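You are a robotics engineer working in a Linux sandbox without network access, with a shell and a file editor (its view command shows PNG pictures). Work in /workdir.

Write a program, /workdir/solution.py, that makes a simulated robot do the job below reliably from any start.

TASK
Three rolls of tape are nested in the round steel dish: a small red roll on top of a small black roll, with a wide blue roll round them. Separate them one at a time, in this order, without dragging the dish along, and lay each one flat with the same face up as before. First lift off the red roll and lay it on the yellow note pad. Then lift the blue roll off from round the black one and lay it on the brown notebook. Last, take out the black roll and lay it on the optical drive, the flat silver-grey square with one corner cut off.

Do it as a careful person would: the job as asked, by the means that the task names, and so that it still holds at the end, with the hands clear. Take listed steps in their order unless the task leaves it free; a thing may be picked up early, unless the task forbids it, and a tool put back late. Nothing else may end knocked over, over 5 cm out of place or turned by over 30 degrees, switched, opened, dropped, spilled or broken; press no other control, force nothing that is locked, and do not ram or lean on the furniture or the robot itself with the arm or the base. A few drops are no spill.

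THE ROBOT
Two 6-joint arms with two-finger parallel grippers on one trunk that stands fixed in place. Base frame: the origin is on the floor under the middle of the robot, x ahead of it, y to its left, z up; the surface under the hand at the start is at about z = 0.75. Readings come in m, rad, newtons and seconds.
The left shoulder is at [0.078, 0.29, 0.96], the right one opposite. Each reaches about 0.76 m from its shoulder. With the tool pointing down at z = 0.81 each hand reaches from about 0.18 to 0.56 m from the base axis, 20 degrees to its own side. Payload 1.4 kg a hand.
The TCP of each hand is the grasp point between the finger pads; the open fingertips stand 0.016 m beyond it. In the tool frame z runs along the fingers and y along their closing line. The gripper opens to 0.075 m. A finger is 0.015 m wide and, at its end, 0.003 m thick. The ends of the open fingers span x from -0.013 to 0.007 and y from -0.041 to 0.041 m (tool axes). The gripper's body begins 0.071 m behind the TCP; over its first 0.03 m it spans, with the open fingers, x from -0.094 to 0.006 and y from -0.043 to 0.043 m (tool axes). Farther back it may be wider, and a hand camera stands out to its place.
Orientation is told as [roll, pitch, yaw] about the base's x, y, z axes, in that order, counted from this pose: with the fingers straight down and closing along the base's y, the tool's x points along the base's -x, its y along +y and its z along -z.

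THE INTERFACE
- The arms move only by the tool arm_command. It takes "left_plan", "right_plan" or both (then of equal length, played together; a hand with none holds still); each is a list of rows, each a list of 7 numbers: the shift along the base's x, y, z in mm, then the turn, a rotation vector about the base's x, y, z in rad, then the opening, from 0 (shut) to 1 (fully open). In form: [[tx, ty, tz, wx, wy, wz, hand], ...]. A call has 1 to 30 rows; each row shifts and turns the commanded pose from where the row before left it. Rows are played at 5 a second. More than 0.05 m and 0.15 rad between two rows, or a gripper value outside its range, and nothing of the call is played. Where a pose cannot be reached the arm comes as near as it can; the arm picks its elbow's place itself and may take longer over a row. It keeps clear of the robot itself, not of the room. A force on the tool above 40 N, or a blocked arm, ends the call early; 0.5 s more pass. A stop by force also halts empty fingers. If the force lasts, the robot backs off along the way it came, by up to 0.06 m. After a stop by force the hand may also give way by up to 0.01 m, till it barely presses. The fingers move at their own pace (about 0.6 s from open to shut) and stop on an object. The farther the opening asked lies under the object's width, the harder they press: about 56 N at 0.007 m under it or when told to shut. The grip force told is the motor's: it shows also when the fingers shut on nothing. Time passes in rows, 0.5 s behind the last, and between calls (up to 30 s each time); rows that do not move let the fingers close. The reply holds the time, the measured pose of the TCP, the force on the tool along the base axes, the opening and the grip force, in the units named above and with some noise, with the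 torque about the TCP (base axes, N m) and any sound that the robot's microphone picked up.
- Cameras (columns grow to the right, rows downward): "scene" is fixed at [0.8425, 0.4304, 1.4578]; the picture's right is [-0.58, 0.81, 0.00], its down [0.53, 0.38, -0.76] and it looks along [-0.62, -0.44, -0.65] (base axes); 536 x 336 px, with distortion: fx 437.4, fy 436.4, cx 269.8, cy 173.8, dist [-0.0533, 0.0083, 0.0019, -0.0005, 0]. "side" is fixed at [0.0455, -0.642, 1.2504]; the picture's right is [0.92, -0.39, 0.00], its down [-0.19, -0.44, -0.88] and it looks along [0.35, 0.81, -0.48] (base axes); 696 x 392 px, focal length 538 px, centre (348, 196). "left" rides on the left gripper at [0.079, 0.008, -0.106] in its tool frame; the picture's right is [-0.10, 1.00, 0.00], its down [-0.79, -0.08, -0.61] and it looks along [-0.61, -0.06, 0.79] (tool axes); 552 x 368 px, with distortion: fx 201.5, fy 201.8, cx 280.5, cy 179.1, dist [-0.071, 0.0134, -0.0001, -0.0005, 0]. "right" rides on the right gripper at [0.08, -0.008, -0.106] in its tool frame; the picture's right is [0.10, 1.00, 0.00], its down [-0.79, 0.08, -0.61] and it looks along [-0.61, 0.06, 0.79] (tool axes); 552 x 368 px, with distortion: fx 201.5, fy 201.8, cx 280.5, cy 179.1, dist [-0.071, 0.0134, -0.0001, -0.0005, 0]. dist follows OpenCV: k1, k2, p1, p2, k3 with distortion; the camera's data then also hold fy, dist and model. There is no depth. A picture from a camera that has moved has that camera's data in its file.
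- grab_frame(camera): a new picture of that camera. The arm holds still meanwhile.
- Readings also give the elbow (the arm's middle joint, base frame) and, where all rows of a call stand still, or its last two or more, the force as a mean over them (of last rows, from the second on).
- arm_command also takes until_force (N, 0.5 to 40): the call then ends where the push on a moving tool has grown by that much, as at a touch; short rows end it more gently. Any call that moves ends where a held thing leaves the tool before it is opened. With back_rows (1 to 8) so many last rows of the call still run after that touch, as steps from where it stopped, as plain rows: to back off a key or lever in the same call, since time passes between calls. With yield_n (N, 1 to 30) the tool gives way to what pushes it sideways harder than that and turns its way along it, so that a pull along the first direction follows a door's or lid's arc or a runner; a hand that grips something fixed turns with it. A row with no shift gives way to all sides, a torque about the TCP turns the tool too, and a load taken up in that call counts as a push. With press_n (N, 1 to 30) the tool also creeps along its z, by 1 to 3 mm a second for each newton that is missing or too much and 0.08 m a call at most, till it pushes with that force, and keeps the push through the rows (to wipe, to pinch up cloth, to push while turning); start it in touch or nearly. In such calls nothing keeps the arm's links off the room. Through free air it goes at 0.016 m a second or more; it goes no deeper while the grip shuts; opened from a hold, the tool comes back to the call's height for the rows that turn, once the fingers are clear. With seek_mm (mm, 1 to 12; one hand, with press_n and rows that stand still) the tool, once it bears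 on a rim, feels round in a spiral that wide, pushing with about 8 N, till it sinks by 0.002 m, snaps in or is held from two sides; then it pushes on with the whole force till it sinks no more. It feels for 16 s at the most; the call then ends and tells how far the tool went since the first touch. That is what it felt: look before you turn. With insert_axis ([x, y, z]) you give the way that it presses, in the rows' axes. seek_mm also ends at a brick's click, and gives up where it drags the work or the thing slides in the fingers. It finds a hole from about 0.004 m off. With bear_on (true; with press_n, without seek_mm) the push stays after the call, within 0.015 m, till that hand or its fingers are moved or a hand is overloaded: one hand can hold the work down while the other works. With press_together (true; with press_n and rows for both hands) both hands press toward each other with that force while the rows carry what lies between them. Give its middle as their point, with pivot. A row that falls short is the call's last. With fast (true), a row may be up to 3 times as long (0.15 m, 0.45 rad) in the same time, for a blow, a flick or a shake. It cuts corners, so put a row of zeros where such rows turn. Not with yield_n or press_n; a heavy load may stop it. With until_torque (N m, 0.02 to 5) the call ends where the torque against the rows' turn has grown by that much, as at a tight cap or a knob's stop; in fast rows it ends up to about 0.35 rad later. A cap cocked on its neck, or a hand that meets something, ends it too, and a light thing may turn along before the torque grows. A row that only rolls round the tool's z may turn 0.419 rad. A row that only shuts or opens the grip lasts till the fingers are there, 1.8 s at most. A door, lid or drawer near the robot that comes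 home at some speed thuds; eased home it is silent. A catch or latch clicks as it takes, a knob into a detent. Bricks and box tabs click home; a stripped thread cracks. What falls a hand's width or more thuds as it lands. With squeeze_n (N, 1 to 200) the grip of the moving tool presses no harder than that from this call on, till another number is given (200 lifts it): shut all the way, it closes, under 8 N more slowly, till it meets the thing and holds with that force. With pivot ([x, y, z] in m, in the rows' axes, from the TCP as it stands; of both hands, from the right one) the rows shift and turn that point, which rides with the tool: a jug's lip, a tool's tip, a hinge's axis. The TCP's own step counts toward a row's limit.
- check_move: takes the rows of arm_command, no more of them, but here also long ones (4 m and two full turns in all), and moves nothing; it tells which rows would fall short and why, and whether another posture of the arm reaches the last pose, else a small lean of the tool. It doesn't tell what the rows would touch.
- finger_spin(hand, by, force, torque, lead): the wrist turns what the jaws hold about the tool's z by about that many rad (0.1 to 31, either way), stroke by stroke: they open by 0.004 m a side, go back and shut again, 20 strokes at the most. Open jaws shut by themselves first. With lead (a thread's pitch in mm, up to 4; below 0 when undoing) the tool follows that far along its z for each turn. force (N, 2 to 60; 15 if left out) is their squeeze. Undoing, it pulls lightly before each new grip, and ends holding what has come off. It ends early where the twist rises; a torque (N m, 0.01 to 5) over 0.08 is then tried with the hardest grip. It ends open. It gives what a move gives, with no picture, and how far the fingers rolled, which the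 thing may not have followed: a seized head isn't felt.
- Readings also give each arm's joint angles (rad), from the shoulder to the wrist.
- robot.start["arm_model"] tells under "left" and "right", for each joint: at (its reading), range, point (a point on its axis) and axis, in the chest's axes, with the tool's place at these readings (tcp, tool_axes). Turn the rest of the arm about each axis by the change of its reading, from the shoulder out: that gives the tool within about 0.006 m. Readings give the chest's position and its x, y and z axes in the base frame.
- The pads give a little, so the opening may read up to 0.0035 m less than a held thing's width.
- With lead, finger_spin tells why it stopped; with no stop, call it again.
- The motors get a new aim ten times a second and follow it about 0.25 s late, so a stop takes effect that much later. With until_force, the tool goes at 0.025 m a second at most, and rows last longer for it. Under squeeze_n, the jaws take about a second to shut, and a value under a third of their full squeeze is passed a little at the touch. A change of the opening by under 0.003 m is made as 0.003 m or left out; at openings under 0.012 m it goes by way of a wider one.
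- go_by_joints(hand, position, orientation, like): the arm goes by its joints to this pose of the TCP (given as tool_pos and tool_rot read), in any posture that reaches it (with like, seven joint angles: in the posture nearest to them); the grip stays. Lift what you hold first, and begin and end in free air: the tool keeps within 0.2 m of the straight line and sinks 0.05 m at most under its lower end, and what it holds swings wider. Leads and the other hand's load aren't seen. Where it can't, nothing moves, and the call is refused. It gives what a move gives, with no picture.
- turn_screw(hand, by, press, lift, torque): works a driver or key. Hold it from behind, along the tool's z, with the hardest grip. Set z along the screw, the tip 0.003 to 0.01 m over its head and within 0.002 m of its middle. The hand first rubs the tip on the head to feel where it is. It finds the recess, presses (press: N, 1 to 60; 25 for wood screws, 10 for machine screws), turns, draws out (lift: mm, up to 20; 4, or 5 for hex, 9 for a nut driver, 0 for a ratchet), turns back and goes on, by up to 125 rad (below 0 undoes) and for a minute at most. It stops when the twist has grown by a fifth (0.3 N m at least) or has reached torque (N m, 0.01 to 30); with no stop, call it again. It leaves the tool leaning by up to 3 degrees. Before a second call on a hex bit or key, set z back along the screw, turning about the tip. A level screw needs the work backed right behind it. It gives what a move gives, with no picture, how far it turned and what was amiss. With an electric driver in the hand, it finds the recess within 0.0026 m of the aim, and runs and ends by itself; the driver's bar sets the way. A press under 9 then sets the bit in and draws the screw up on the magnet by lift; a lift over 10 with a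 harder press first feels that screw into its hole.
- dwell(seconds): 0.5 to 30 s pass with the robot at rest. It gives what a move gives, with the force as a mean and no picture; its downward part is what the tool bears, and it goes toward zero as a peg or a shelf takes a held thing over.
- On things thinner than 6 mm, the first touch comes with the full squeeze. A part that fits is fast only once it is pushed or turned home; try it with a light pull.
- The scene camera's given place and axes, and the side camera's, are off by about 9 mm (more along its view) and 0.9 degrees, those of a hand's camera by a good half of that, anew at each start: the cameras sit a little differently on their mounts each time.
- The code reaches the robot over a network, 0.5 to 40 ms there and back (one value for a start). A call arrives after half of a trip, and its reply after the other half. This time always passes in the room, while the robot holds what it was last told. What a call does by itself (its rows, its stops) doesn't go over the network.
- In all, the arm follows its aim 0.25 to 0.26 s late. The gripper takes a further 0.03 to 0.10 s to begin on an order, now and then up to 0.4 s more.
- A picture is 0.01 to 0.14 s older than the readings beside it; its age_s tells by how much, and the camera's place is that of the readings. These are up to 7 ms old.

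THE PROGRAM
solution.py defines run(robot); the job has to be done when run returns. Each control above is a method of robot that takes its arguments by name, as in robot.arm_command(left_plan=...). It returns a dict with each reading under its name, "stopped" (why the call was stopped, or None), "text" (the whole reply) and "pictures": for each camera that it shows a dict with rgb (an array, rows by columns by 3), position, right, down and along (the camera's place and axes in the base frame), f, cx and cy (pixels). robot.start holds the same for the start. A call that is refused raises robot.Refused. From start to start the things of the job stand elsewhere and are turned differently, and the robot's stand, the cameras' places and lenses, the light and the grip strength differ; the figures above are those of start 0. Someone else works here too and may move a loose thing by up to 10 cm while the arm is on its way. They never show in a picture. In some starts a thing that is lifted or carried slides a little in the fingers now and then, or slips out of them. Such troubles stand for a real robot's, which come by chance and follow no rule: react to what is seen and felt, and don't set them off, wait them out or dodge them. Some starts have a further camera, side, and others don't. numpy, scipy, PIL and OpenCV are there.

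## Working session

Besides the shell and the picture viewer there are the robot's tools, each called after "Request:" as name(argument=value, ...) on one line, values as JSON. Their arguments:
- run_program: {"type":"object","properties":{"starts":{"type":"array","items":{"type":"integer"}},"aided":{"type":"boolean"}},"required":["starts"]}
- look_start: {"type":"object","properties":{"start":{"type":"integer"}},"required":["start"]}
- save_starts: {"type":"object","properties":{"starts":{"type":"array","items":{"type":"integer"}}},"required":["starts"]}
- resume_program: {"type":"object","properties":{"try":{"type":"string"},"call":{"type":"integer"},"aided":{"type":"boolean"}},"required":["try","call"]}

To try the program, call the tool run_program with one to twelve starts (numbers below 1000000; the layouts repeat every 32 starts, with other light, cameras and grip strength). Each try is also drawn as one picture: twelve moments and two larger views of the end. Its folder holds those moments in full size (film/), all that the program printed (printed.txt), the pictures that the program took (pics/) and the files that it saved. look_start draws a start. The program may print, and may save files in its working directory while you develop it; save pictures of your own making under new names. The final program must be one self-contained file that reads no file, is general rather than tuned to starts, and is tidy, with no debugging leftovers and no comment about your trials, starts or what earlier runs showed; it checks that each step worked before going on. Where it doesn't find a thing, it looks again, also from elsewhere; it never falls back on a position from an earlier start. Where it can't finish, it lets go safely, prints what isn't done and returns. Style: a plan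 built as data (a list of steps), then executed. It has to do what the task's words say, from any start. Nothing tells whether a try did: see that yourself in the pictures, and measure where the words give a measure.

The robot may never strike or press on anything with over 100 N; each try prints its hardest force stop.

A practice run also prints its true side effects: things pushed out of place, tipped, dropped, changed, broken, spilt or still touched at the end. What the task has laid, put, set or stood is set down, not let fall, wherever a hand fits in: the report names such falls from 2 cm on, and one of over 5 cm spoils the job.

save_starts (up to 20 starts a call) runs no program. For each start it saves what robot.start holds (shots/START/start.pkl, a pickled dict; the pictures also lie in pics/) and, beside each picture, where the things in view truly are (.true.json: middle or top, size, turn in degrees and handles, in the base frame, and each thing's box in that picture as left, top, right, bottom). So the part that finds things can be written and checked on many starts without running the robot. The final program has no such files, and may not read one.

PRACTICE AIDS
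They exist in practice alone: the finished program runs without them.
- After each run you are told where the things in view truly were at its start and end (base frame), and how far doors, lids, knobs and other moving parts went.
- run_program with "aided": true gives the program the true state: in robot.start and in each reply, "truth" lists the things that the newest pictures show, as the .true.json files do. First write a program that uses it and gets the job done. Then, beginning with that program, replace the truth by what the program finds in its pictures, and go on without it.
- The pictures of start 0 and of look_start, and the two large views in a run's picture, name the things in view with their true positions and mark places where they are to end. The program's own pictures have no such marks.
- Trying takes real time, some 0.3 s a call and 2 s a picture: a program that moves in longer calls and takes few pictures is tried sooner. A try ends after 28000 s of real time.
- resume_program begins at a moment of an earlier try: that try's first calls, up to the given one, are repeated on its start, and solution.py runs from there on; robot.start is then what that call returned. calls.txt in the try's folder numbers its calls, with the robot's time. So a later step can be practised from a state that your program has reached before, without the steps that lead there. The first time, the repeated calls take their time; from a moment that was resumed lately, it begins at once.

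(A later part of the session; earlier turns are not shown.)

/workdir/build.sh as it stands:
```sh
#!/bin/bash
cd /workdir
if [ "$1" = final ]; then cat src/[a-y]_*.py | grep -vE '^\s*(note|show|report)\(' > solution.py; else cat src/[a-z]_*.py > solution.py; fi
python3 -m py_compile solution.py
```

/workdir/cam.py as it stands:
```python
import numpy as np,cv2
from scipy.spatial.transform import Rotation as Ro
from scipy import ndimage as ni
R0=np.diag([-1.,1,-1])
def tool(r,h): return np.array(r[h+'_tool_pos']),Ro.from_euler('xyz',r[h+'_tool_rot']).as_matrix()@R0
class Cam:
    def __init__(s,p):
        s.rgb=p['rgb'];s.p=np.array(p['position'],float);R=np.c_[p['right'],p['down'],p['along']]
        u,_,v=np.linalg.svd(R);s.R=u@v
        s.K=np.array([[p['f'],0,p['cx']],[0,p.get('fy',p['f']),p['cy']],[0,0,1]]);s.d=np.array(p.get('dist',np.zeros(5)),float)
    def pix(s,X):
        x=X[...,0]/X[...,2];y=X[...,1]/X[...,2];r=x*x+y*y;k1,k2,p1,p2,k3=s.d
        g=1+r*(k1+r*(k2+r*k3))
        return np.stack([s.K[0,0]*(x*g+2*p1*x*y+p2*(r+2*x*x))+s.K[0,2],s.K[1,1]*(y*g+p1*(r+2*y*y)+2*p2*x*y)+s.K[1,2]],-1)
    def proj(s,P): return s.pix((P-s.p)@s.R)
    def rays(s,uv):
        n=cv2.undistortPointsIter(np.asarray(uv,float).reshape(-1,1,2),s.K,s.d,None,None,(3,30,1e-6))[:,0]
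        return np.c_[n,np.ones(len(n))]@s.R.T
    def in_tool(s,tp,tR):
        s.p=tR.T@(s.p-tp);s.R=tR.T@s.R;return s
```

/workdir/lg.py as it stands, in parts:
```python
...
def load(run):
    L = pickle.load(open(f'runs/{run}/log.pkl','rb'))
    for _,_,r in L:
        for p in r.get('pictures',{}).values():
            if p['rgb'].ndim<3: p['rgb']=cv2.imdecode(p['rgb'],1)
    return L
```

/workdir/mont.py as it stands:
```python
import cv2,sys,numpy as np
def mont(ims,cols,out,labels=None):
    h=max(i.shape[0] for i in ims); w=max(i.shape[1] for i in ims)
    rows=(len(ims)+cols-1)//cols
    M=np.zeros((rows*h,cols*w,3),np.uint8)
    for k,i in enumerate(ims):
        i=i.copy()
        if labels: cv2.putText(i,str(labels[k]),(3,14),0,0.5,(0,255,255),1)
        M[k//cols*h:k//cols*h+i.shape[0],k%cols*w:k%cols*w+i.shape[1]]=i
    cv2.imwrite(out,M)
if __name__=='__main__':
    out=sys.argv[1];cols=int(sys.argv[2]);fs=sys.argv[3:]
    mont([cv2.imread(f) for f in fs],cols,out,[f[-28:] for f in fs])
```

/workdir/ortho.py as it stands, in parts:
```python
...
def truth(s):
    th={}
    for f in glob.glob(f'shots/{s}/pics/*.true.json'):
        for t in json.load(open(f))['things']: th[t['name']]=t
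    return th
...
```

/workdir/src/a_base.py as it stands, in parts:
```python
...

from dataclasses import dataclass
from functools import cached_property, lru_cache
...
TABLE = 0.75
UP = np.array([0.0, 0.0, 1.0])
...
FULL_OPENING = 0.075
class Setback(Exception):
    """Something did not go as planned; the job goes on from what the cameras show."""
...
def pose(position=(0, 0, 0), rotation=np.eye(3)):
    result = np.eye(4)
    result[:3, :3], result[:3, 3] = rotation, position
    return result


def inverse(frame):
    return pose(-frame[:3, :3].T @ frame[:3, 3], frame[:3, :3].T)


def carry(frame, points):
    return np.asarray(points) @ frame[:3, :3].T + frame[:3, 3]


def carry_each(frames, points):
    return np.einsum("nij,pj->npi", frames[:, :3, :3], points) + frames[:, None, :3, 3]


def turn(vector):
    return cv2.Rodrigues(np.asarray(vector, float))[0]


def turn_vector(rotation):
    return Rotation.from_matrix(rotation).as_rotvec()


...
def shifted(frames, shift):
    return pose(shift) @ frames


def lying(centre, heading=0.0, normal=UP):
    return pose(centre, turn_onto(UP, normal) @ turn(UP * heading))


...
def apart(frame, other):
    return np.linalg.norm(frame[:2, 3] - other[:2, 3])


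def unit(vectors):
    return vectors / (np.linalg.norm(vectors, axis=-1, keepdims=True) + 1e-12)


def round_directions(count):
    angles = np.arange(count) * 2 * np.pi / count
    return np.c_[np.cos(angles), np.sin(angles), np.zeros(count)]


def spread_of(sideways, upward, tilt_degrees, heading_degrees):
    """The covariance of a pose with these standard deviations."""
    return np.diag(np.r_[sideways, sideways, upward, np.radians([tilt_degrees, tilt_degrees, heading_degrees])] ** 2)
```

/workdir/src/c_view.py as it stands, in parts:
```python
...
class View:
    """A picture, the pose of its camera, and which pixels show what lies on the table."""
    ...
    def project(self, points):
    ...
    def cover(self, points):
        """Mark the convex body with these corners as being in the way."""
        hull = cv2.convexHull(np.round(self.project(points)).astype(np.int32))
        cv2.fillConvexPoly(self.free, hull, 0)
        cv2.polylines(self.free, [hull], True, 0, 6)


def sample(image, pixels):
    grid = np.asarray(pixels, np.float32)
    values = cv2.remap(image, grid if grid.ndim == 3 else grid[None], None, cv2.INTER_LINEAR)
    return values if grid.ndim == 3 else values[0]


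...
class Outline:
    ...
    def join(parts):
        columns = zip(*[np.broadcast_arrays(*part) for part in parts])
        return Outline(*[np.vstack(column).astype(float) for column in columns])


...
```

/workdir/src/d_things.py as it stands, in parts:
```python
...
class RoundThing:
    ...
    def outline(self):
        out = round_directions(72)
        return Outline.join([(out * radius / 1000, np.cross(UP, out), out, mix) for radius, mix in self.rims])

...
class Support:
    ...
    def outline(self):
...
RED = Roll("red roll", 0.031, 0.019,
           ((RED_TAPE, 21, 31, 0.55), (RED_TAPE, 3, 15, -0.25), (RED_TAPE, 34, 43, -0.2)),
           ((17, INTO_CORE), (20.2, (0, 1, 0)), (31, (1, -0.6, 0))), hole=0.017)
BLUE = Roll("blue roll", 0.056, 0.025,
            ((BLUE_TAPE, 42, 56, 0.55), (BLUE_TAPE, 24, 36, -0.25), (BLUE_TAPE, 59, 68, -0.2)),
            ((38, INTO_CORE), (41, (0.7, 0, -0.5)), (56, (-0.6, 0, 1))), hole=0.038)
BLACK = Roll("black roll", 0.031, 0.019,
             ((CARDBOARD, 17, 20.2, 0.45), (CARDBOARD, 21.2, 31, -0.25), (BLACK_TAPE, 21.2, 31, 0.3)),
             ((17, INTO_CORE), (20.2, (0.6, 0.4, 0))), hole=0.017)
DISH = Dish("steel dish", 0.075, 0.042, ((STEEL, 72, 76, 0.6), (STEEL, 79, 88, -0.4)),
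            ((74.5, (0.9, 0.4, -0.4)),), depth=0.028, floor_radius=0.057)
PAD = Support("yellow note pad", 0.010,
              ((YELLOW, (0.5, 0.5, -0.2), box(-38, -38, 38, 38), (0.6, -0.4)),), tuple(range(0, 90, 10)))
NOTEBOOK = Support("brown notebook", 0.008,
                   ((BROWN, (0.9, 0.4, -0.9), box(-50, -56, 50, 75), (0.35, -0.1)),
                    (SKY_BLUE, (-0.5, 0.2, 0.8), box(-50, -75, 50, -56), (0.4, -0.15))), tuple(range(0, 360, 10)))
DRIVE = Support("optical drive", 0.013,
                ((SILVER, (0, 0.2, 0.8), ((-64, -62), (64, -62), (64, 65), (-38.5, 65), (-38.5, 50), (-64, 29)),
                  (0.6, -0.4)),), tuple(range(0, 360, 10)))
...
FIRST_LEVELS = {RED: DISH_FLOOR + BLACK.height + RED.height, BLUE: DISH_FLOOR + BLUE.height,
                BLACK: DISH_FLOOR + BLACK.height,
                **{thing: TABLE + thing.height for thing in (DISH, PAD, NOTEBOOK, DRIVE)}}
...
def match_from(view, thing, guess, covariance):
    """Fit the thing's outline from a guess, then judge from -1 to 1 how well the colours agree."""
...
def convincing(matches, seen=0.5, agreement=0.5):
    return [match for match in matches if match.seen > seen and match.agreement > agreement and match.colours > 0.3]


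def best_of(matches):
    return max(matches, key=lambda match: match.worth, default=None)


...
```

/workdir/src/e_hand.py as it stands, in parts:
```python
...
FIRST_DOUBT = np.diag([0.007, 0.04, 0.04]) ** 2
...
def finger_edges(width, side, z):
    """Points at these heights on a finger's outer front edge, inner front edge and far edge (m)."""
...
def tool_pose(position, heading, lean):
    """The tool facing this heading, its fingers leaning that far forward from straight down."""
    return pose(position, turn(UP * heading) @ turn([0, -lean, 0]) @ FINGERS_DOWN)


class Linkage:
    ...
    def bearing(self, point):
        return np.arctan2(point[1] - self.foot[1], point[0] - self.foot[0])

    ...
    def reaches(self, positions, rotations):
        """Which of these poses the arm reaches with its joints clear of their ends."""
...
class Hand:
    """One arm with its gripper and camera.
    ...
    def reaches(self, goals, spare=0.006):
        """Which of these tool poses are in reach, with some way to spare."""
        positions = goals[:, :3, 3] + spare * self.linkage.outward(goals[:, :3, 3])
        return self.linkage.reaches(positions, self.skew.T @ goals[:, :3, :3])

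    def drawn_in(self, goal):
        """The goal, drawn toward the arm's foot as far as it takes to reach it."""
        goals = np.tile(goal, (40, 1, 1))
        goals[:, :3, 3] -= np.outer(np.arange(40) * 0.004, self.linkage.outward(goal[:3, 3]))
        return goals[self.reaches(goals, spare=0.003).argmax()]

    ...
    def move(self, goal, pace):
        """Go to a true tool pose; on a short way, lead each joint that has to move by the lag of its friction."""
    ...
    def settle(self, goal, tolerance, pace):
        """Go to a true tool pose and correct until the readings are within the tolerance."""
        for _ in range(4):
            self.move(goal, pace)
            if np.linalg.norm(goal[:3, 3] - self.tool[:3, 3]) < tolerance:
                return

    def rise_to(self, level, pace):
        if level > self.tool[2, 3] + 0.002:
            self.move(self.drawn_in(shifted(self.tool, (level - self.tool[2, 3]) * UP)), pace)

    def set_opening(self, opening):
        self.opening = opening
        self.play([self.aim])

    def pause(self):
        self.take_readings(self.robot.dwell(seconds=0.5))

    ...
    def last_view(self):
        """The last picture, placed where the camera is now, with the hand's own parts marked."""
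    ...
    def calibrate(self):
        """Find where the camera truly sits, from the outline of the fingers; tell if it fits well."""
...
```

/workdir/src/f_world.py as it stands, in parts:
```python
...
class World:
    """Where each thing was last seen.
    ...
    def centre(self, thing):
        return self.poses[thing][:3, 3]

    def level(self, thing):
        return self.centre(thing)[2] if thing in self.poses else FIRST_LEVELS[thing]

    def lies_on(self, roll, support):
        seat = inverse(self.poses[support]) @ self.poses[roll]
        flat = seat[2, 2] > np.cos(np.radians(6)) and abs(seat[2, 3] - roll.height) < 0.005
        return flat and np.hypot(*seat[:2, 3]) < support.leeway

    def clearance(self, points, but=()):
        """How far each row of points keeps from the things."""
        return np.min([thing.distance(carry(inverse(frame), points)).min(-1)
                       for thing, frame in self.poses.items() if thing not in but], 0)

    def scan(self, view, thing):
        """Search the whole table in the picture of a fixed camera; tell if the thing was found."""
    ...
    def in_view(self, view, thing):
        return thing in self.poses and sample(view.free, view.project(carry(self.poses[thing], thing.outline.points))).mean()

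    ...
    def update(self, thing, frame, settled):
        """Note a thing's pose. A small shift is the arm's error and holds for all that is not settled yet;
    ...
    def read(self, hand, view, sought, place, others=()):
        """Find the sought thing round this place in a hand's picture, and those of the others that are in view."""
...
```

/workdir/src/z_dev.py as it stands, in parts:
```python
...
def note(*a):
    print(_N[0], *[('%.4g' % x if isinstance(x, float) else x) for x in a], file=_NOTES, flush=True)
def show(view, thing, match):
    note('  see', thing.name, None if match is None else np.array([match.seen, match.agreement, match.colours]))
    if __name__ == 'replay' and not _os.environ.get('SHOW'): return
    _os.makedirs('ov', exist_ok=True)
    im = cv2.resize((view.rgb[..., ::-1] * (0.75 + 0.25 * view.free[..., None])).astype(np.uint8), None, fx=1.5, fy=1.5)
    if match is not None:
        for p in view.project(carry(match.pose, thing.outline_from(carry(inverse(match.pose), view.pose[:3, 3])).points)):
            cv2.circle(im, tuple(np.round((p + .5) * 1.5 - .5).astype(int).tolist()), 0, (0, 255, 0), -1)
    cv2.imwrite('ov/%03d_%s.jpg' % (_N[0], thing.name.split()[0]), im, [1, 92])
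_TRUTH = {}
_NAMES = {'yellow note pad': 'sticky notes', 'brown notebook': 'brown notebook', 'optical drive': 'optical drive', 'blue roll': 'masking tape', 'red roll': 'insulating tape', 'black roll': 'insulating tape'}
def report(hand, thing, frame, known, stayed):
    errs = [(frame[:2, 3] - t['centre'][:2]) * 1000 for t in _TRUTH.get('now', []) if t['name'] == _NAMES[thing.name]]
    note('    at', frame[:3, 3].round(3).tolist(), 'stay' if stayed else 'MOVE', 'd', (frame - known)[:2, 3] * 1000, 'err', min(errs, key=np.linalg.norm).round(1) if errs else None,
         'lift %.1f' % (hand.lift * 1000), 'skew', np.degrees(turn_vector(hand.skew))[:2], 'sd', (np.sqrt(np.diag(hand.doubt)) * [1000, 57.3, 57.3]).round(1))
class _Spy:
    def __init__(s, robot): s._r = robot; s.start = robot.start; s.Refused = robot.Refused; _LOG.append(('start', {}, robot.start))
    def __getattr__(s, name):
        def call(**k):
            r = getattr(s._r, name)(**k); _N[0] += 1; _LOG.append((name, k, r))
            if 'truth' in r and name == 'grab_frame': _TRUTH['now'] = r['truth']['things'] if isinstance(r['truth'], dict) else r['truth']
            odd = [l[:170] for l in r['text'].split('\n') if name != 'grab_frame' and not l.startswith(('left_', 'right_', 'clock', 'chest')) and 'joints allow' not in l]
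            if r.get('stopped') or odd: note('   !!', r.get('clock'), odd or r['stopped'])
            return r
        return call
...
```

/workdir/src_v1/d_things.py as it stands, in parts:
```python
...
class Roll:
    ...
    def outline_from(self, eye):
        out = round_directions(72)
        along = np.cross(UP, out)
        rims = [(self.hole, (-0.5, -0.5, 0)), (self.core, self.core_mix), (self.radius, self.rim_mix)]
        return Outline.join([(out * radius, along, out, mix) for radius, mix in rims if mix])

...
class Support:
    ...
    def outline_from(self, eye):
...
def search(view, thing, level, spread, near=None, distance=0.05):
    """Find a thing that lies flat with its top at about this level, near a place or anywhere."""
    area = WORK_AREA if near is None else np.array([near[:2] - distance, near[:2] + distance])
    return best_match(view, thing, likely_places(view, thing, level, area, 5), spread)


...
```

```bash
cd /workdir && cat > src/g_grips.py <<'E'


# ---------------------------------------------------------------- choosing grips and places

PINCH = np.array([-0.001, 0.0, 0.010])
TIP_CORNERS = np.array([[0.005, 0.0, 0.016], [-0.002, 0.0, 0.016]])
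CAMERA_BOX = np.array(list(product((0.056, 0.085, 0.112), (-0.034, 0, 0.034), (-0.086, -0.14))))
GRIP_DEPTH = {RED: 0.012, BLUE: 0.015, BLACK: 0.014}
BEST_LEAN = np.radians(15)
LEANS = np.radians([15, 20, 25, 7, 30, 0, 35, 40, 45])
SWINGS = np.radians(np.arange(-90, 91, 15))
CARRY_LEVEL = FIRST_LEVELS[DISH] + 0.014
LOOK_LEVEL = TABLE + 0.13
NEAREST_X = 0.3
DETOUR_COST = 40


@dataclass
class Grip:
    """A way to take a roll: across the whole of it (side 0), or by its wall at one side."""
    hand: Hand
    roll: Roll
    side: int
    lean: float
    depth: float
    heading: float = 0.0

    @property
    def width(self):
        return self.roll.radius - self.roll.hole if self.side else 2 * self.roll.radius

    @property
    def opening(self):
        return self.width + 0.0045 if self.side else FULL_OPENING

    @property
    def release_opening(self):
        return self.width + min(0.016, self.roll.hole / 2) if self.side else FULL_OPENING

    @property
    def hold(self):
        """The tool's pose in the roll's frame."""
        rotation = tool_pose((0, 0, 0), 0, self.lean)[:3, :3]
        wall, lowest = (self.roll.hole + self.roll.radius) / 2, (TIP_CORNERS @ rotation.T)[:, 2].min()
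        return pose([-(rotation @ PINCH)[0], self.side * wall, -lowest - self.depth], rotation)

    def tool_at(self, frame, height=0.0):
        return lying(frame[:3, 3] + height * frame[:3, 2], self.heading, frame[:3, 2]) @ self.hold


def cheapest(hand, goals, costs, spare, lifts=(0.0, 0.04)):
    """The index and cost of the cheapest goal that the hand reaches and can rise from; the cost may be infinite."""
    order = np.argsort(costs)[:np.isfinite(costs).sum()]
    for chunk in np.split(order, range(40, len(order), 160)) if len(order) else ():
        reached = hand.reaches(np.concatenate([shifted(goals[chunk], lift * UP) for lift in lifts]), spare)
        reached = reached.reshape(len(lifts), -1).all(0)
        if reached.any():
            return chunk[reached.argmax()], costs[chunk[reached.argmax()]]
    return 0, np.inf


def crowding(world, goals, opening, wanted):
    """One for each millimetre that the hand at these goals lacks of the wanted room."""
    fingers = [finger_edges(opening, side, (16, 8, 0, -10, -25, -50, -70)).reshape(-1, 3) for side in (-1, 1)]
    points = carry_each(goals, np.vstack(fingers + [CAMERA_BOX]))
    room = np.minimum(world.clearance(points), points[..., 2].min(1) - TABLE)
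    return np.where(room > -0.005, 1000 * np.maximum(0, wanted - room), np.inf)


def choose_seat(world, grip, hold, places, costs, spare):
    """The best pose of the held roll on one of these places, and its cost."""
    seats = np.array([lying(place + grip.roll.height * UP, grip.hand.linkage.bearing(place) + swing)
                      for place in places for swing in SWINGS])
    room = world.clearance(carry_each(shifted(seats, 0.004 * UP), grip.roll.corners), but=[grip.roll])
    costs = np.add.outer(costs, np.abs(SWINGS)).ravel() + 2000 * np.maximum(0, 0.003 - room)
    costs += crowding(world, seats @ hold, grip.release_opening, 0.004)
    index, cost = cheapest(grip.hand, seats @ hold, costs, spare)
    return seats[index], cost


def seat_on(world, grip, hold, support, spare):
    """The held roll's pose on the support, as near to the middle as reach and room allow, and its cost."""
    distances = np.arange(0.004, 0.75 * support.leeway, 0.004)
    ways = round_directions(6) @ turn(UP * grip.hand.linkage.bearing(world.centre(support))).T
    offsets = np.vstack([np.zeros(3), *np.multiply.outer(distances, ways)])
    return choose_seat(world, grip, hold, world.centre(support) + offsets, np.linalg.norm(offsets, axis=1) / 0.0025, spare)


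def seat_aside(world, grip, hold, overview, near):
    """The held roll's pose on a bare part of the table, near this place."""
    places = np.array(list(product(np.arange(NEAREST_X + 0.05, 0.56, 0.03), np.arange(-0.5, 0.51, 0.03), [TABLE])))
    discs = places[:, None] + np.vstack([size * round_directions(24) for size in np.linspace(0, grip.roll.radius + 0.035, 6)])
    clutter = sample(overview.rgb, overview.project(discs)).std(1).mean(1)
    crowded = np.maximum(0, -world.clearance(discs))
    costs = np.linalg.norm(places - near, axis=1) / 0.02 + clutter / 2 + 4000 * crowded
    return choose_seat(world, grip, hold, places, costs, 0.01)[0]


def choose_grip(world, hands, roll, support, failures):
    """The grip that suits both the roll and its support best; tool poses that have failed count against it."""
    frame, best, least = world.poses[roll], None, np.inf
    sides = (0, -1, 1) if 2 * roll.radius < FULL_OPENING else (-1, 1)
    for shallower, lean, side, hand in product((0, 0.004), LEANS, sides, hands):
        grip = Grip(hand, roll, side, lean, GRIP_DEPTH[roll] - shallower)
        cost = (abs(lean - BEST_LEAN) / np.radians(5) + shallower / 0.001 + 6 * (side != 0 and 0 in sides)
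                + np.linalg.norm(frame[:2, 3] - hand.linkage.foot[:2]) / 0.2)
        if cost >= least:
            continue
        turned = [replace(grip, heading=hand.linkage.bearing(frame[:3, 3]) + swing) for swing in SWINGS]
        goals = np.array([option.tool_at(frame) for option in turned])
        costs = cost + 2 * np.abs(SWINGS) + np.max([crowding(world, shifted(goals, height * frame[:3, 2]), grip.opening, 0.002)
                                                    for height in (0, 0.01, 0.02, 0.035)], 0)
        for failure in failures:
            costs += 5 * (np.abs(goals - failure)[:, :3] < [0.3, 0.3, 0.3, 0.02]).all((1, 2))
        index, cost = cheapest(hand, goals, np.where(costs < least, costs, np.inf), 0.008)
        if cost < least:
            cost += min(seat_on(world, grip, grip.hold, support, 0.01)[1], DETOUR_COST)
        if cost < least:
            best, least = turned[index], cost
    if best is None:
        raise Setback(f"no hand gets at the {roll.name}")
    note("grip", roll.name, best.hand.name, "side", best.side, "lean", np.degrees(best.lean), "swing", np.degrees(best.heading - best.hand.linkage.bearing(frame[:3, 3])), "depth", best.depth, "cost", least)
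    return best


def choose_viewpoint(hand, view, stance, place, radius, elsewhere):
    """The tool pose that shows most of a ring round the place; stance is the pose right over the place."""
    heading = hand.linkage.bearing(place)
    offsets = np.array(list(product(np.arange(-0.28, 0.05, 0.04), np.arange(-0.16, 0.17, 0.04), [0]))) @ turn(UP * heading).T
    spots = np.array([lying(place * [1, 1, 0] + offset, heading + swing) for offset in offsets for swing in (-0.4, 0, 0.4)])
    goals = spots @ stance
    ring = carry_each(hand.tool @ np.linalg.inv(goals), place + radius * round_directions(36))
    shares = sample(cv2.erode(view.free, np.ones((15, 15))), view.project(ring)).mean(1)
    ways = np.linalg.norm(goals[:, :3, 3] - hand.tool[:3, 3], axis=1)
    costs = (2 * np.linalg.norm(spots[:, :2, 3] - place[:2], axis=1) + 0.5 * ways - shares
             + np.tile([0.03, 0, 0.03], len(offsets)) + 2 * (spots[:, 0, 3] < NEAREST_X) + elsewhere * (ways < 0.07))
    index, cost = cheapest(hand, goals, costs, 0.006, lifts=(0.0,))
    return goals[index] if np.isfinite(cost) else hand.tool
E
cat > src/h_job.py <<'E'


# ---------------------------------------------------------------- the job

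NEARBY = np.array([[0, 0, 0], [-0.08, 0, 0], [0, 0.1, 0], [0, -0.1, 0], [0.08, 0, 0]])
IN_HAND = spread_of(0.01, 0.01, 6, 5)
EMPTY_WIDTH = 0.004
LARGEST_JUMP = 0.02


class Job:
    """The hands, what is known of the things, and the roll being carried: its grip and its pose in the tool frame."""

    def __init__(self, robot):
        self.robot, self.world = robot, World()
        self.hands = [Hand(robot, name) for name in ("left", "right")]
        self.hand = self.grip = self.held = self.overview = None
        self.failures = []

    # Getting about

    def park(self, hand, heading_degrees=120):
        side = np.sign(hand.linkage.foot[1])
        hand.rise_to(LOOK_LEVEL - 0.01, pace=0.03)
        hand.move(tool_pose([0.13, side * 0.57, TABLE + 0.21], side * np.radians(heading_degrees), 0), pace=0.045)

    def use(self, hand):
        """Work with this hand, or with none, and have the other out of the way."""
        if self.hand not in (None, hand):
            self.park(self.hand)
        self.hand = hand

    def regain(self):
        """Feel whether a roll is in the hand, and rise clear of the things."""
        if self.hand is None:
            return
        self.hand.pause()
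        if self.grip and self.hand.width < EMPTY_WIDTH:
            self.let_go(loose=True)
        if self.grip:
            self.lift()
        else:
            self.hand.rise_to(min(self.hand.tool[2, 3] + 0.025, LOOK_LEVEL - 0.04), pace=0.01)
            self.hand.rise_to(LOOK_LEVEL - 0.04, pace=0.025)
            self.hand.opening = FULL_OPENING

    # Looking

    def held_pose(self):
        return self.hand.tool @ self.held

    def look(self):
        """A picture from the hand; a carried roll is measured in it and marked as being in the way."""
        view = self.hand.look()
        if self.grip:
            self.measure_held(view)
            view.cover(carry(self.held_pose(), self.grip.roll.corners))
        return view

    def measure_held(self, view):
        roll, tool = self.grip.roll, self.hand.tool
        matches = convincing([match_from(view, roll, self.held_pose(), IN_HAND)], seen=0.3, agreement=0.7)
        if not matches:
            slides = [pose([along, 0, out] + PINCH, turn([0, twist, 0])) @ pose(-PINCH) for along, out, twist
                      in product((-0.008, 0, 0.008), (-0.003, 0.004, 0.011), (-0.4, -0.2, 0, 0.2, 0.4))]
            matches = convincing([match_from(view, roll, tool @ slide @ self.held, IN_HAND) for slide in slides], seen=0.3)
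        match = best_of(matches)
        show(view, roll, match)
        if match is None:
            self.hand.pause()
        if self.hand.width < EMPTY_WIDTH:
            raise Setback(f"the {roll.name} has slipped out")
        if match:
            normal = match.pose[:3, 2]
            forward = unit(np.cross(tool[:3, 1], normal))
            self.held = inverse(tool) @ pose(match.pose[:3, 3], np.c_[forward, np.cross(normal, forward), normal])
        note("held", inverse(self.held)[:3, 3] * 1000, np.degrees(np.arcsin(inverse(self.held)[[0, 2], [2, 1]])), self.hand.width)

    def follow(self, thing):
        """See again a thing that the hand is closing in on."""
        before = self.world.poses[thing]
        if not self.world.read(self.hand, self.look(), thing, before[:3, 3]):
            raise Setback(f"the {thing.name} is not where it was")
        if apart(self.world.poses[thing], before) > LARGEST_JUMP:
            raise Setback(f"the {thing.name} has moved")

    def inspect(self, thing, place, elsewhere=False):
        """Go where the place shows well and look for the thing there; return all that was found."""
        hand = self.hand
        view = hand.last_view()
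        if self.grip:
            view.cover(carry(self.held_pose(), self.grip.roll.corners))
            stance = pose((CARRY_LEVEL + self.grip.roll.height) * UP) @ inverse(self.held)
            hand.move(choose_viewpoint(hand, view, stance, place, 0.85 * thing.radius, elsewhere), pace=0.025)
        else:
            stance = tool_pose(LOOK_LEVEL * UP, 0, BEST_LEAN)
            hand.move(choose_viewpoint(hand, view, stance, place, 0.08, elsewhere), pace=0.045)
        return self.world.read(hand, self.look(), thing, place, TOP_DOWN)

    def fixed_views(self):
        self.use(None)
        for camera in ("scene", "side"):
            if camera in self.robot.start["pictures"]:
                yield View(self.robot.grab_frame(camera=camera)["pictures"][camera])

    def places_for(self, thing):
        """Where to look for a thing: round its last place, where a fixed camera shows it, then all over."""
        world = self.world
        for index, offset in enumerate(NEARBY if thing in world.poses else ()):
            yield world.centre(thing) + offset
            self.hand.doubt = FIRST_DOUBT
            if index and isinstance(thing, Roll):
                world.loose.setdefault(thing, [])
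        if not self.grip:
            if any(world.scan(view, thing) for view in self.fixed_views()):
                yield from world.centre(thing) + NEARBY
            yield from np.array(list(product(np.linspace(-0.5, 0.5, 5), (0.36, 0.58), [world.level(thing)])))[:, [1, 0, 2]]

    def locate(self, thing, hand=None):
        """Find a thing with a hand's camera; return all that showed with it, or nothing."""
        for place in self.places_for(thing):
            if not self.grip:
                self.use(hand or min(self.hands, key=lambda other: abs(place[1] - other.linkage.foot[1]) - 0.3 * (other is self.hand)))
            if thing in self.world.loose:
                self.world.loose[thing] = []
            found = self.inspect(thing, place)
            if thing not in found and self.world.loose.get(thing):
                found = self.inspect(thing, self.world.centre(thing), elsewhere=True)
            if thing in found:
                return found
        if not self.grip:
            raise Setback(f"the {thing.name} is nowhere to be seen")
        return set()

    # Handling

    def pick(self, roll, support):
        world = self.world
        grip = choose_grip(world, self.hands, roll, support, self.failures)
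        if grip.hand is not self.hand:
            self.locate(roll, grip.hand)
            grip = choose_grip(world, [grip.hand], roll, support, self.failures)
        self.line_up(grip)
        self.failures.append(grip.tool_at(world.poses[roll]))
        self.hand.move(grip.tool_at(world.poses[roll]), pace=0.006)
        self.follow(roll)
        miss = carry(inverse(grip.tool_at(world.poses[roll])), self.hand.tool[:3, 3])
        note("down", miss * 1000)
        if np.linalg.norm(miss) > 0.006:
            raise Setback(f"the fingers do not get down beside the {roll.name}")
        self.close(grip)
        self.failures.clear()
        self.look()
        self.lift()

    def line_up(self, grip):
        """Bring the fingertips just over their places at the roll."""
        def over(height):
            return grip.tool_at(self.world.poses[grip.roll], grip.depth + height)

        hand, tolerance = self.hand, 0.0007 if grip.side else 0.0015
        hand.opening = grip.opening
        hand.move(hand.drawn_in(shifted(over(0.025), 0.035 * UP)), pace=0.04)
        hand.move(over(0.025), pace=0.02)
        self.follow(grip.roll)
        for attempt in range(6):
            hand.settle(over(0.005), tolerance, pace=0.01)
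            self.follow(grip.roll)
            miss = carry(inverse(over(0.005)), hand.tool[:3, 3])
            note("miss", miss * 1000)
            if np.all(np.abs(miss) < (1 + attempt / 5) * np.array([0.002, tolerance, 0.0025])):
                return
        raise Setback(f"the fingers do not line up with the {grip.roll.name}")

    def close(self, grip):
        hand = self.hand
        self.grip, self.held = grip, inverse(hand.tool) @ self.world.poses.pop(grip.roll)
        self.world.loose.pop(grip.roll, None)
        hand.set_opening(0.0)
        hand.pause()
        note("shut", hand.width)
        if abs(hand.width - grip.width) > 0.005:
            self.let_go(loose=True)
            hand.set_opening(grip.opening)
            raise Setback(f"the fingers did not shut on the {grip.roll.name} as they should")

    def lift(self):
        lowest = carry(self.held_pose(), self.grip.roll.corners)[:, 2].min()
        self.hand.rise_to(self.hand.tool[2, 3] + CARRY_LEVEL - lowest, pace=0.008)

    def let_go(self, loose):
        """Note that the roll is out of the hand: lying where it was held, or loose."""
        self.world.poses[self.grip.roll] = self.held_pose()
        if loose:
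            self.world.loose[self.grip.roll] = []
        self.grip = self.held = None

    def lay(self, support):
        """Lay the held roll on the support; where that cannot be done with this grip, lay it aside."""
        world, roll = self.world, self.grip.roll
        found = self.locate(support)
        seat, cost = seat_on(world, self.grip, inverse(self.held), support, 0.004)
        if not found or not np.isfinite(cost):
            self.lay_aside(world.centre(support))
            return
        offset = shifted(seat, -world.centre(support))
        note("seat", offset[:3, 3] * 1000, cost)
        self.lower(lambda: shifted(offset, world.centre(support)), lambda: self.follow(support))
        world.poses[roll] = lying(np.r_[world.centre(roll)[:2], world.level(support) + roll.height])

    def lay_aside(self, near):
        roll = self.grip.roll
        seat = seat_aside(self.world, self.grip, inverse(self.held), self.overview, near)
        note("aside", seat[:3, 3].round(3).tolist())
        self.lower(lambda: seat, self.look)
        self.world.poses[roll] = seat

    def lower(self, seat, watch):
        """Bring the held roll down in stages, watching after each, then press it lightly on its seat and open."""
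        def goal(height):
            return shifted(seat(), height * UP) @ inverse(self.held)

        hand, grip = self.hand, self.grip
        hand.move(hand.drawn_in(goal(CARRY_LEVEL + grip.roll.height - seat()[2, 3])), pace=0.025)
        watch()
        for height in (0.022, 0.007):
            hand.settle(goal(height), 0.002, pace=0.012)
            watch()
        hand.move(goal(-0.003), pace=0.004)
        watch()
        miss = (self.held_pose() - seat())[:3, 3]
        note("touch", miss * 1000)
        if np.hypot(*miss[:2]) > 0.009 or miss[2] > 0.006:
            raise Setback(f"the {grip.roll.name} did not come down on its place")
        self.let_go(loose=False)
        hand.set_opening(grip.release_opening)

    # The steps of the plan; each tells whether its aim is seen to be met

    def prepare(self):
        for hand in self.hands:
            for heading_degrees in (120, 90, 150):
                self.park(hand, heading_degrees)
                if hand.calibrate():
                    break
        return True

    def survey(self):
        world, wanted = self.world, (RED, BLUE, PAD, NOTEBOOK, DRIVE)
        for view in self.fixed_views():
            self.overview = self.overview or view
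            if all([thing in world.poses or world.scan(view, thing) for thing in wanted]):
                break
        for thing in wanted:
            if thing not in world.poses:
                self.locate(thing)
        for thing in (BLACK, DISH):
            world.poses[thing] = lying(np.r_[world.centre(BLUE)[:2], FIRST_LEVELS[thing]])
        return True

    def transfer(self, roll, support):
        if not self.grip:
            laid = self.world.lies_on(roll, support)
            if not laid:
                self.locate(support)
            if support not in self.locate(roll) and laid:
                self.locate(support)
            note("on", roll.name, (inverse(self.world.poses[support]) @ self.world.poses[roll])[:3, 3] * 1000)
            if self.world.lies_on(roll, support):
                return True
            self.pick(roll, support)
        self.lay(support)
        return False

    def withdraw(self):
        if self.grip:
            self.lay_aside(self.held_pose()[:3, 3])
            return False
        self.use(None)
        return True


# ---------------------------------------------------------------- the plan

@dataclass(frozen=True)
class Step:
    aim: str
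    action: object
    things: tuple = ()


PLAN = [
    Step("clear the view and check the hand cameras", Job.prepare),
    Step("find the rolls and their places", Job.survey),
    Step("lay the red roll on the yellow note pad", Job.transfer, (RED, PAD)),
    Step("lay the blue roll on the brown notebook", Job.transfer, (BLUE, NOTEBOOK)),
    Step("lay the black roll on the optical drive", Job.transfer, (BLACK, DRIVE)),
    Step("see that the blue roll still lies on the notebook", Job.transfer, (BLUE, NOTEBOOK)),
    Step("see that the red roll still lies on the note pad", Job.transfer, (RED, PAD)),
]
LAST_STEP = Step("let go and draw the hands clear", Job.withdraw)
ATTEMPTS = 10


def carry_out(job, step):
    for _ in range(ATTEMPTS):
        try:
            job.regain()
            if step.action(job, *step.things):
                return True
        except Setback as setback:
            print(f"Setback in '{step.aim}': {setback}")
            note("SETBACK", setback)
    return False


def run(robot):
    job, undone = Job(robot), list(PLAN)
    while undone and carry_out(job, undone[0]):
        undone.pop(0)
    if not carry_out(job, LAST_STEP):
        undone.append(LAST_STEP)
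    for step in undone:
        print(f"Not done: {step.aim}")
E
sed -i 's/^from dataclasses import dataclass$/from dataclasses import dataclass, replace/' src/a_base.py
python3 - <<'E'
p='/workdir/src/z_dev.py'; s=open(p).read()
s=s.replace("thing.outline_from(carry(inverse(match.pose), view.pose[:3, 3])).points","thing.outline.points")
s=s.replace("'black roll': 'insulating tape'}","'black roll': 'insulating tape', 'steel dish': 'dish'}")
a=s.index('def report'); b=s.index('class _Spy')
s=s[:a]+'''def report(hand, thing, frame):
    errs = [(frame[:3, 3] - t['centre'] - UP * thing.height / 2) * 1000 for t in _TRUTH.get('now', []) if _NAMES[thing.name] in t['name']]
    note('    at', frame[:3, 3].round(3).tolist(), 'tilt %.0f' % np.degrees(np.arccos(min(1, frame[2, 2]))), 'err', min(errs, key=np.linalg.norm).round(1) if errs else None,
         hand.name[0], 'lift %.1f' % (hand.lift * 1000), 'skew', np.degrees(turn_vector(hand.skew))[:2], 'sd', (np.sqrt(np.diag(hand.doubt)) * [1000, 57.3, 57.3]).round(1), 'elbow %.2f' % hand.angles[2])
'''+s[b:]
open(p,'w').write(s)
E
./build.sh && cat ortho.py | head -20 && python3 -c "
from ortho import truth
import json
print(json.dumps(truth(0),default=str)[:3000])"
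```

```text
import pickle,json,glob
from cam import *
from mont import mont
def truth(s):
    th={}
    for f in glob.glob(f'shots/{s}/pics/*.true.json'):
        for t in json.load(open(f))['things']: th[t['name']]=t
    return th
def patch(C,c,yaw,z,half=.11,res=.002):
    a=np.arange(-half,half,res);X,Y=np.meshgrid(a,-a);R=Ro.from_euler('z',yaw,degrees=True).as_matrix()
    P=np.stack([X,Y,0*X],-1)@R.T+[c[0],c[1],z];uv=C.proj(P).astype(np.float32)
    return cv2.remap(C.rgb[...,::-1].copy(),uv[...,0],uv[...,1],cv2.INTER_LINEAR)
if __name__=='__main__':
    ims=[]
    for s in range(40):
        d=pickle.load(open(f'shots/{s}/start.pkl','rb'));T=truth(s);C=Cam(d['pictures']['scene'])
        for n in ('sticky notes','brown notebook','optical drive','steel parts dish'):
            t=T[n];ims.append(patch(C,t['centre'],t['yaw'],t['foot_top_z'][1],.1))
    mont(ims,16,'v/a.png')
    L=pickle.load(open('runs/005_start1/log.pkl','rb'));ims=[]
{"insulating tape": {"name": "insulating tape", "centre": [0.35, 0.048, 0.773], "size": [0.062, 0.062, 0.019], "yaw": -90.0, "tilt": 0, "foot_top_z": [0.764, 0.783], "box": [210, 106, 246, 138]}, "sticky notes": {"name": "sticky notes", "centre": [0.426, -0.228, 0.755], "size": [0.076, 0.076, 0.01], "yaw": -162.0, "tilt": 0, "foot_top_z": [0.75, 0.76], "box": [84, 150, 140, 191]}, "masking tape": {"name": "masking tape", "centre": [0.35, 0.048, 0.776], "size": [0.112, 0.112, 0.025], "yaw": -90.0, "tilt": 0, "foot_top_z": [0.764, 0.789], "box": [187, 86, 262, 160]}, "brown notebook": {"name": "brown notebook", "centre": [0.524, 0.039, 0.753], "size": [0.1, 0.15, 0.007], "yaw": 156.0, "tilt": 0, "foot_top_z": [0.75, 0.757], "box": [233, 174, 286, 187]}, "optical drive": {"name": "optical drive", "centre": [0.337, 0.294, 0.756], "size":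 [0.129, 0.13, 0.013], "yaw": -157.0, "tilt": 0, "foot_top_z": [0.75, 0.763], "box": [324, 26, 430, 139]}, "steel parts dish": {"name": "steel parts dish", "centre": [0.35, 0.048, 0.771], "size": [0.15, 0.146, 0.042], "yaw": -90.0, "tilt": 0, "foot_top_z": [0.75, 0.792], "box": [173, 78, 272, 170]}, "brown notebook cover": {"name": "brown notebook cover", "centre": [0.524, 0.039, 0.758], "handles": [[0.478, 0.059, 0.758]], "moves": "turns", "axis": [0.4, 0.92, 0.0], "pivot": [0.57, 0.019, 0.757], "now": -0.0, "shut_open": [0.0, 180.0], "box": [233, 175, 286, 217]}}
```

```bash
cd /workdir && cat > t_plan.py <<'E'
import pickle,sys,time,types
m=types.ModuleType('replay'); sys.modules['replay']=m; G=m.__dict__
exec(compile(open('solution.py').read(),'solution.py','exec'),G); G['note']=lambda *a:None
globals().update({k:v for k,v in G.items() if not k.startswith('__')})
from ortho import truth
class R: pass
for s in map(int,sys.argv[1:]) if sys.argv[1:] else range(32):
    r=R(); r.start=pickle.load(open(f'shots/{s}/start.pkl','rb')); T=truth(s)
    hands=[Hand(r,n) for n in('left','right')]; W=World()
    for th,n in {RED:'masking tape',BLUE:'masking tape',BLACK:'masking tape',DISH:'steel parts dish',PAD:'sticky notes',NOTEBOOK:'brown notebook',DRIVE:'optical drive'}.items():
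        W.poses[th]=lying(np.r_[T[n]['centre'][:2],FIRST_LEVELS[th]],np.radians(T[n]['yaw']))
    out=f'{s:2d} d{W.centre(DISH)[:2]}';t=time.time()
    for roll,sup in((RED,PAD),(BLUE,NOTEBOOK),(BLACK,DRIVE)):
        g=choose_grip(W,hands,roll,sup,[]); f=W.poses[roll]
        cr=max(crowding(W,g.tool_at(f,h)[None],g.opening,.002)[0] for h in (0,.01,.02))
        del W.poses[roll]
        seat,c=seat_on(W,g,g.hold,sup,.004); W.poses[roll]=seat
        sw=np.degrees(np.arctan2(seat[1,0],seat[0,0])-g.hand.linkage.bearing(seat[:3,3]))
        out+=f' | {W.centre(sup)[:2]} {g.hand.name[0]}{g.side:+d} L{np.degrees(g.lean):.0f} d{g.depth*1000:.0f} s{np.degrees(g.heading-g.hand.linkage.bearing(f[:3,3])):.0f} c{cr:.1f} > s{sw:.0f} off{apart(seat,W.poses[sup])*1000:.0f} c{c:.1f}'
    print(out,'%.1fs'%(time.time()-t),flush=True)
E
python3 t_plan.py
```

```text
 0 d[0.35 0.05] | [ 0.43 -0.23] r+0 L15 d12 s0 c1.3 > s-0 off0 c0.0 | [0.52 0.04] l+1 L15 d15 s0 c2.2 > s15 off0 c0.3 | [0.34 0.29] l+0 L15 d14 s0 c0.0 > s0 off0 c0.0 0.8s
 1 d[0.39 0.01] | [ 0.44 -0.2 ] r+0 L15 d12 s0 c1.3 > s0 off0 c0.0 | [0.56 0.01] l+1 L25 d15 s0 c2.1 > s15 off0 c0.3 | [0.38 0.25] l+0 L15 d14 s0 c0.0 > s0 off0 c0.0 2.8s
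 2 d[ 0.4  -0.13] | [ 0.42 -0.3 ] r+0 L15 d12 s0 c1.3 > s0 off0 c0.0 | [ 0.6  -0.04] r-1 L30 d15 s0 c2.1 > s-15 off0 c0.3 | [0.53 0.12] l+0 L25 d14 s0 c0.0 > s0 off0 c0.0 7.5s
 3 d[0.35 0.02] | [ 0.46 -0.18] r+0 L15 d12 s0 c1.3 > s-0 off0 c0.0 | [0.54 0.02] l-1 L20 d15 s0 c2.2 > s-30 off0 c0.5 | [0.34 0.21] l+0 L15 d14 s0 c0.0 > s0 off0 c0.0 1.5s
 4 d[ 0.4  -0.12] | [ 0.46 -0.35] r+0 L15 d12 s0 c1.3 > s0 off0 c0.0 | [ 0.6 -0.1] r-1 L25 d15 s0 c2.1 > s-15 off0 c0.3 | [0.39 0.07] r+0 L15 d14 s0 c0.0 > s0 off0 c0.0 2.5s
 5 d[ 0.35 -0.13] | [ 0.47 -0.4 ] r+0 L15 d12 s0 c1.3 > s0 off0 c0.0 | [ 0.54 -0.11] r-1 L15 d15 s0 c2.2 > s0 off0 c0.0 | [0.54 0.1 ] l+0 L15 d14 s0 c0.0 > s0 off0 c0.0 0.7s
 6 d[ 0.35 -0.12] | [ 0.45 -0.31] r+0 L15 d12 s0 c1.3 > s0 off0 c0.0 | [ 0.51 -0.1 ] r+1 L15 d15 s0 c2.2 > s0 off0 c0.0 | [0.31 0.11] r+0 L15 d14 s0 c0.0 > s0 off0 c0.0 0.7s
 7 d[ 0.4  -0.15] | [ 0.49 -0.33] r+0 L15 d12 s0 c1.3 > s0 off0 c0.0 | [ 0.54 -0.15] r-1 L15 d15 s0 c2.2 > s0 off0 c0.0 | [0.59 0.06] l+0 L30 d14 s0 c0.0 > s0 off0 c0.0 2.4s
 8 d[ 0.47 -0.04] | [ 0.41 -0.2 ] r+0 L15 d12 s0 c1.3 > s0 off0 c0.0 | [ 0.64 -0.04] r-1 L45 d15 s-15 c2.2 > s0 off0 c0.0 | [0.48 0.26] l+0 L20 d14 s0 c0.0 > s0 off0 c0.0 10.0s
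 9 d[ 0.45 -0.05] | [ 0.52 -0.24] r+0 L15 d12 s0 c1.3 > s-0 off0 c0.0 | [ 0.64 -0.17] r+1 L30 d15 s0 c2.1 > s15 off0 c0.3 | [0.47 0.16] l+0 L20 d14 s0 c0.0 > s0 off0 c0.0 5.7s
10 d[ 0.4 -0. ] | [ 0.52 -0.27] r+0 L15 d12 s0 c1.3 > s-0 off0 c0.0 | [ 0.59 -0.04] r+1 L30 d15 s0 c2.1 > s-0 off0 c0.0 | [0.38 0.23] l+0 L15 d14 s0 c0.0 > s0 off0 c0.0 4.9s
11 d[ 0.4  -0.04] | [ 0.4 -0.3] r+0 L15 d12 s0 c1.3 > s0 off0 c0.0 | [ 0.58 -0.01] r-1 L35 d15 s0 c2.1 > s0 off0 c0.0 | [0.38 0.24] l+0 L15 d14 s0 c0.0 > s0 off0 c0.0 5.9s
12 d[ 0.51 -0.09] | [ 0.48 -0.32] r+0 L15 d12 s0 c1.3 > s0 off0 c0.0 | [ 0.68 -0.09] r-1 L45 d15 s0 c2.2 > s-30 off0 c5.0 | [0.64 0.12] l+0 L40 d14 s0 c0.0 > s0 off0 c0.0 13.5s
13 d[ 0.45 -0.14] | [ 0.45 -0.38] r+0 L15 d12 s0 c1.3 > s0 off0 c0.0 | [ 0.65 -0.13] r+1 L40 d15 s0 c2.1 > s30 off0 c0.5 | [0.55 0.15] l+0 L35 d14 s0 c0.0 > s0 off0 c0.0 9.7s
14 d[ 0.4  -0.08] | [ 0.45 -0.23] r+0 L15 d12 s0 c1.3 > s0 off0 c0.0 | [ 0.59 -0.11] r-1 L25 d15 s0 c2.1 > s0 off0 c0.0 | [0.56 0.09] l+0 L25 d14 s0 c0.0 > s0 off0 c0.0 4.0s
15 d[ 0.4  -0.01] | [ 0.52 -0.22] r+0 L15 d12 s0 c1.3 > s0 off0 c0.0 | [ 0.58 -0.05] r-1 L30 d15 s0 c2.1 > s0 off0 c0.0 | [0.44 0.22] l+0 L15 d14 s0 c0.0 > s0 off0 c0.0 4.7s
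16 d[0.39 0.01] | [ 0.52 -0.27] r+0 L15 d12 s0 c1.3 > s0 off0 c0.0 | [0.53 0.  ] l+1 L20 d15 s0 c2.2 > s30 off0 c0.5 | [0.53 0.27] l+0 L15 d14 s0 c0.0 > s0 off0 c0.0 1.6s
17 d[ 0.4  -0.26] | [ 0.46 -0.52] r+0 L15 d12 s0 c1.3 > s0 off0 c0.0 | [ 0.55 -0.28] r+1 L15 d15 s0 c2.2 > s-0 off0 c0.0 | [ 0.54 -0.09] r+0 L20 d14 s0 c0.0 > s-0 off0 c0.0 0.5s
18 d[ 0.45 -0.16] | [ 0.54 -0.36] r+0 L15 d12 s0 c1.3 > s0 off0 c0.0 | [ 0.64 -0.06] r-1 L40 d15 s0 c2.1 > s-45 off0 c0.8 | [0.45 0.02] r+0 L15 d14 s0 c0.0 > s0 off0 c0.0 7.3s
19 d[ 0.35 -0.12] | [ 0.36 -0.43] r+0 L15 d12 s0 c1.3 > s0 off0 c0.0 | [ 0.55 -0.09] r-1 L15 d15 s0 c2.2 > s-15 off0 c0.3 | [0.53 0.13] l+0 L15 d14 s0 c0.0 > s0 off0 c0.0 0.9s
20 d[ 0.4  -0.21] | [ 0.55 -0.4 ] r+0 L15 d12 s0 c1.3 > s0 off0 c0.0 | [ 0.56 -0.24] r-1 L15 d15 s0 c2.2 > s-0 off0 c0.0 | [0.48 0.  ] r+0 L15 d14 s0 c0.0 > s0 off0 c0.0 0.4s
21 d[0.45 0.18] | [ 0.44 -0.06] l+0 L20 d12 s0 c1.3 > s0 off0 c0.0 | [0.61 0.24] l+1 L20 d15 s0 c2.2 > s15 off0 c0.3 | [0.46 0.48] l+0 L15 d14 s0 c0.0 > s0 off0 c0.0 0.8s
22 d[0.4  0.09] | [ 0.51 -0.18] r+0 L20 d12 s0 c1.3 > s0 off0 c0.0 | [ 0.58 -0.02] r-1 L30 d15 s0 c2.1 > s0 off0 c0.0 | [0.5  0.27] l+0 L15 d14 s0 c0.0 > s0 off0 c0.0 5.5s
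23 d[ 0.4  -0.27] | [ 0.5  -0.43] r+0 L15 d12 s0 c1.3 > s0 off0 c0.0 | [ 0.57 -0.27] r+1 L15 d15 s0 c2.2 > s0 off0 c0.0 | [ 0.51 -0.1 ] r+0 L15 d14 s0 c0.0 > s0 off0 c0.0 0.5s
24 d[ 0.35 -0.04] | [ 0.47 -0.34] r+0 L15 d12 s0 c1.3 > s0 off0 c0.0 | [0.55 0.04] l-1 L20 d15 s0 c2.2 > s-15 off0 c0.3 | [0.35 0.24] l+0 L15 d14 s0 c0.0 > s0 off0 c0.0 2.1s
25 d[ 0.4  -0.23] | [ 0.5  -0.43] r+0 L15 d12 s0 c1.3 > s0 off0 c0.0 | [ 0.55 -0.24] r+1 L15 d15 s0 c2.2 > s0 off0 c0.0 | [0.48 0.09] r+0 L30 d14 s0 c0.0 > s0 off0 c0.0 2.0s
26 d[ 0.4  -0.16] | [ 0.43 -0.35] r+0 L15 d12 s0 c1.3 > s0 off0 c0.0 | [ 0.57 -0.23] r+1 L15 d15 s0 c2.2 > s0 off0 c0.0 | [0.46 0.17] l+0 L30 d14 s0 c0.0 > s0 off0 c0.0 3.5s
27 d[ 0.35 -0.15] | [ 0.37 -0.29] r+0 L15 d12 s0 c1.3 > s0 off0 c0.0 | [ 0.54 -0.04] r+1 L15 d15 s0 c2.2 > s45 off0 c0.8 | [0.36 0.04] r+0 L15 d14 s0 c0.0 > s0 off0 c0.0 0.8s
28 d[ 0.4  -0.13] | [ 0.44 -0.39] r+0 L15 d12 s0 c1.3 > s0 off0 c0.0 | [ 0.6  -0.11] r-1 L25 d15 s0 c2.1 > s-15 off0 c0.3 | [0.58 0.12] l+0 L25 d14 s0 c0.0 > s0 off0 c0.0 3.4s
29 d[0.45 0.12] | [ 0.59 -0.11] r+0 L30 d12 s0 c1.5 > s0 off0 c0.0 | [0.63 0.1 ] l-1 L35 d15 s0 c2.1 > s-0 off0 c0.0 | [0.43 0.38] l+0 L15 d14 s0 c0.0 > s0 off0 c0.0 6.8s
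30 d[ 0.45 -0.17] | [ 0.47 -0.43] r+0 L15 d12 s0 c1.3 > s0 off0 c0.0 | [ 0.62 -0.14] r-1 L30 d15 s0 c2.1 > s0 off0 c0.0 | [0.5  0.08] r+0 L30 d14 s0 c0.0 > s0 off0 c0.0 4.9s
31 d[ 0.35 -0.13] | [ 0.52 -0.26] r+0 L15 d12 s0 c1.3 > s0 off0 c0.0 | [ 0.53 -0.11] r-1 L15 d15 s0 c2.2 > s0 off0 c0.0 | [0.44 0.07] l+0 L15 d14 s0 c0.0 > s0 off0 c0.0 0.7s
```

```bash
cd /workdir && python3 - <<'E'
p='src/g_grips.py'; s=open(p).read()
s=s.replace('''LEANS = np.radians([15, 20, 25, 7, 30, 0, 35, 40, 45])
''','''LEAN_COSTS = {15: 0, 20: 1, 7: 1.5, 25: 2, 30: 3, 0: 3, 35: 5, 40: 8, 45: 13}
''').replace('BEST_LEAN = np.radians(15)\n','')
s=s.replace('CARRY_LEVEL = FIRST_LEVELS[DISH] + 0.014\nLOOK_LEVEL = TABLE + 0.13\n','CARRY_LEVEL = FIRST_LEVELS[DISH] + 0.014\nLOOK_LEVEL, LOOK_LEAN = TABLE + 0.13, np.radians(15)\n')
s=s.replace('product((0, 0.004), LEANS, sides, hands)','product((0, 0.004), LEAN_COSTS, sides, hands)').replace('Grip(hand, roll, side, lean, GRIP','Grip(hand, roll, side, np.radians(lean), GRIP')
s=s.replace('(abs(lean - BEST_LEAN) / np.radians(5) + shallower','(LEAN_COSTS[lean] + shallower')
open(p,'w').write(s)
p='src/h_job.py'; s=open(p).read()
s=s.replace('BEST_LEAN','LOOK_LEAN')
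open(p,'w').write(s)
E
./build.sh; cat > sm.py <<'E'
import sys,glob,re
for d in sys.argv[1:]:
    for r in sorted(glob.glob(f'runs/{d}_start*'),key=lambda r:int(r.split('start')[1])):
        L=open(r+'/notes.txt').read().split('\n')
        print('==',r[5:],L[-2].split()[0],'calls',open(r+'/calls.txt').read().split('\n')[-2].split()[1],'s',[l for l in open(r+'/printed.txt').read().split('\n') if 'Not done' in l][:1])
        on=[]
        for l in L:
            if re.search('Trace|Error|SETBACK|aside',l) or ('!!' in l and 'as much as was asked' not in l): print('  ',l[:200])
            if ' grip ' in l: w=l.split(); on.append(f'{w[2]}:{w[4][0]}{w[6]},L{w[8]},s{float(w[10]):.0f}')
            if ' on ' in l and 'roll [' in l:
                v=[float(x) for x in re.search(r'\[(.*?)\]',l).group(1).split()]
                if abs(v[0])+abs(v[1])<90: on.append('(%.0f,%.0f)'%(v[0],v[1]))
        print('    ',' '.join(on))
E
```

```text
(no output)
```

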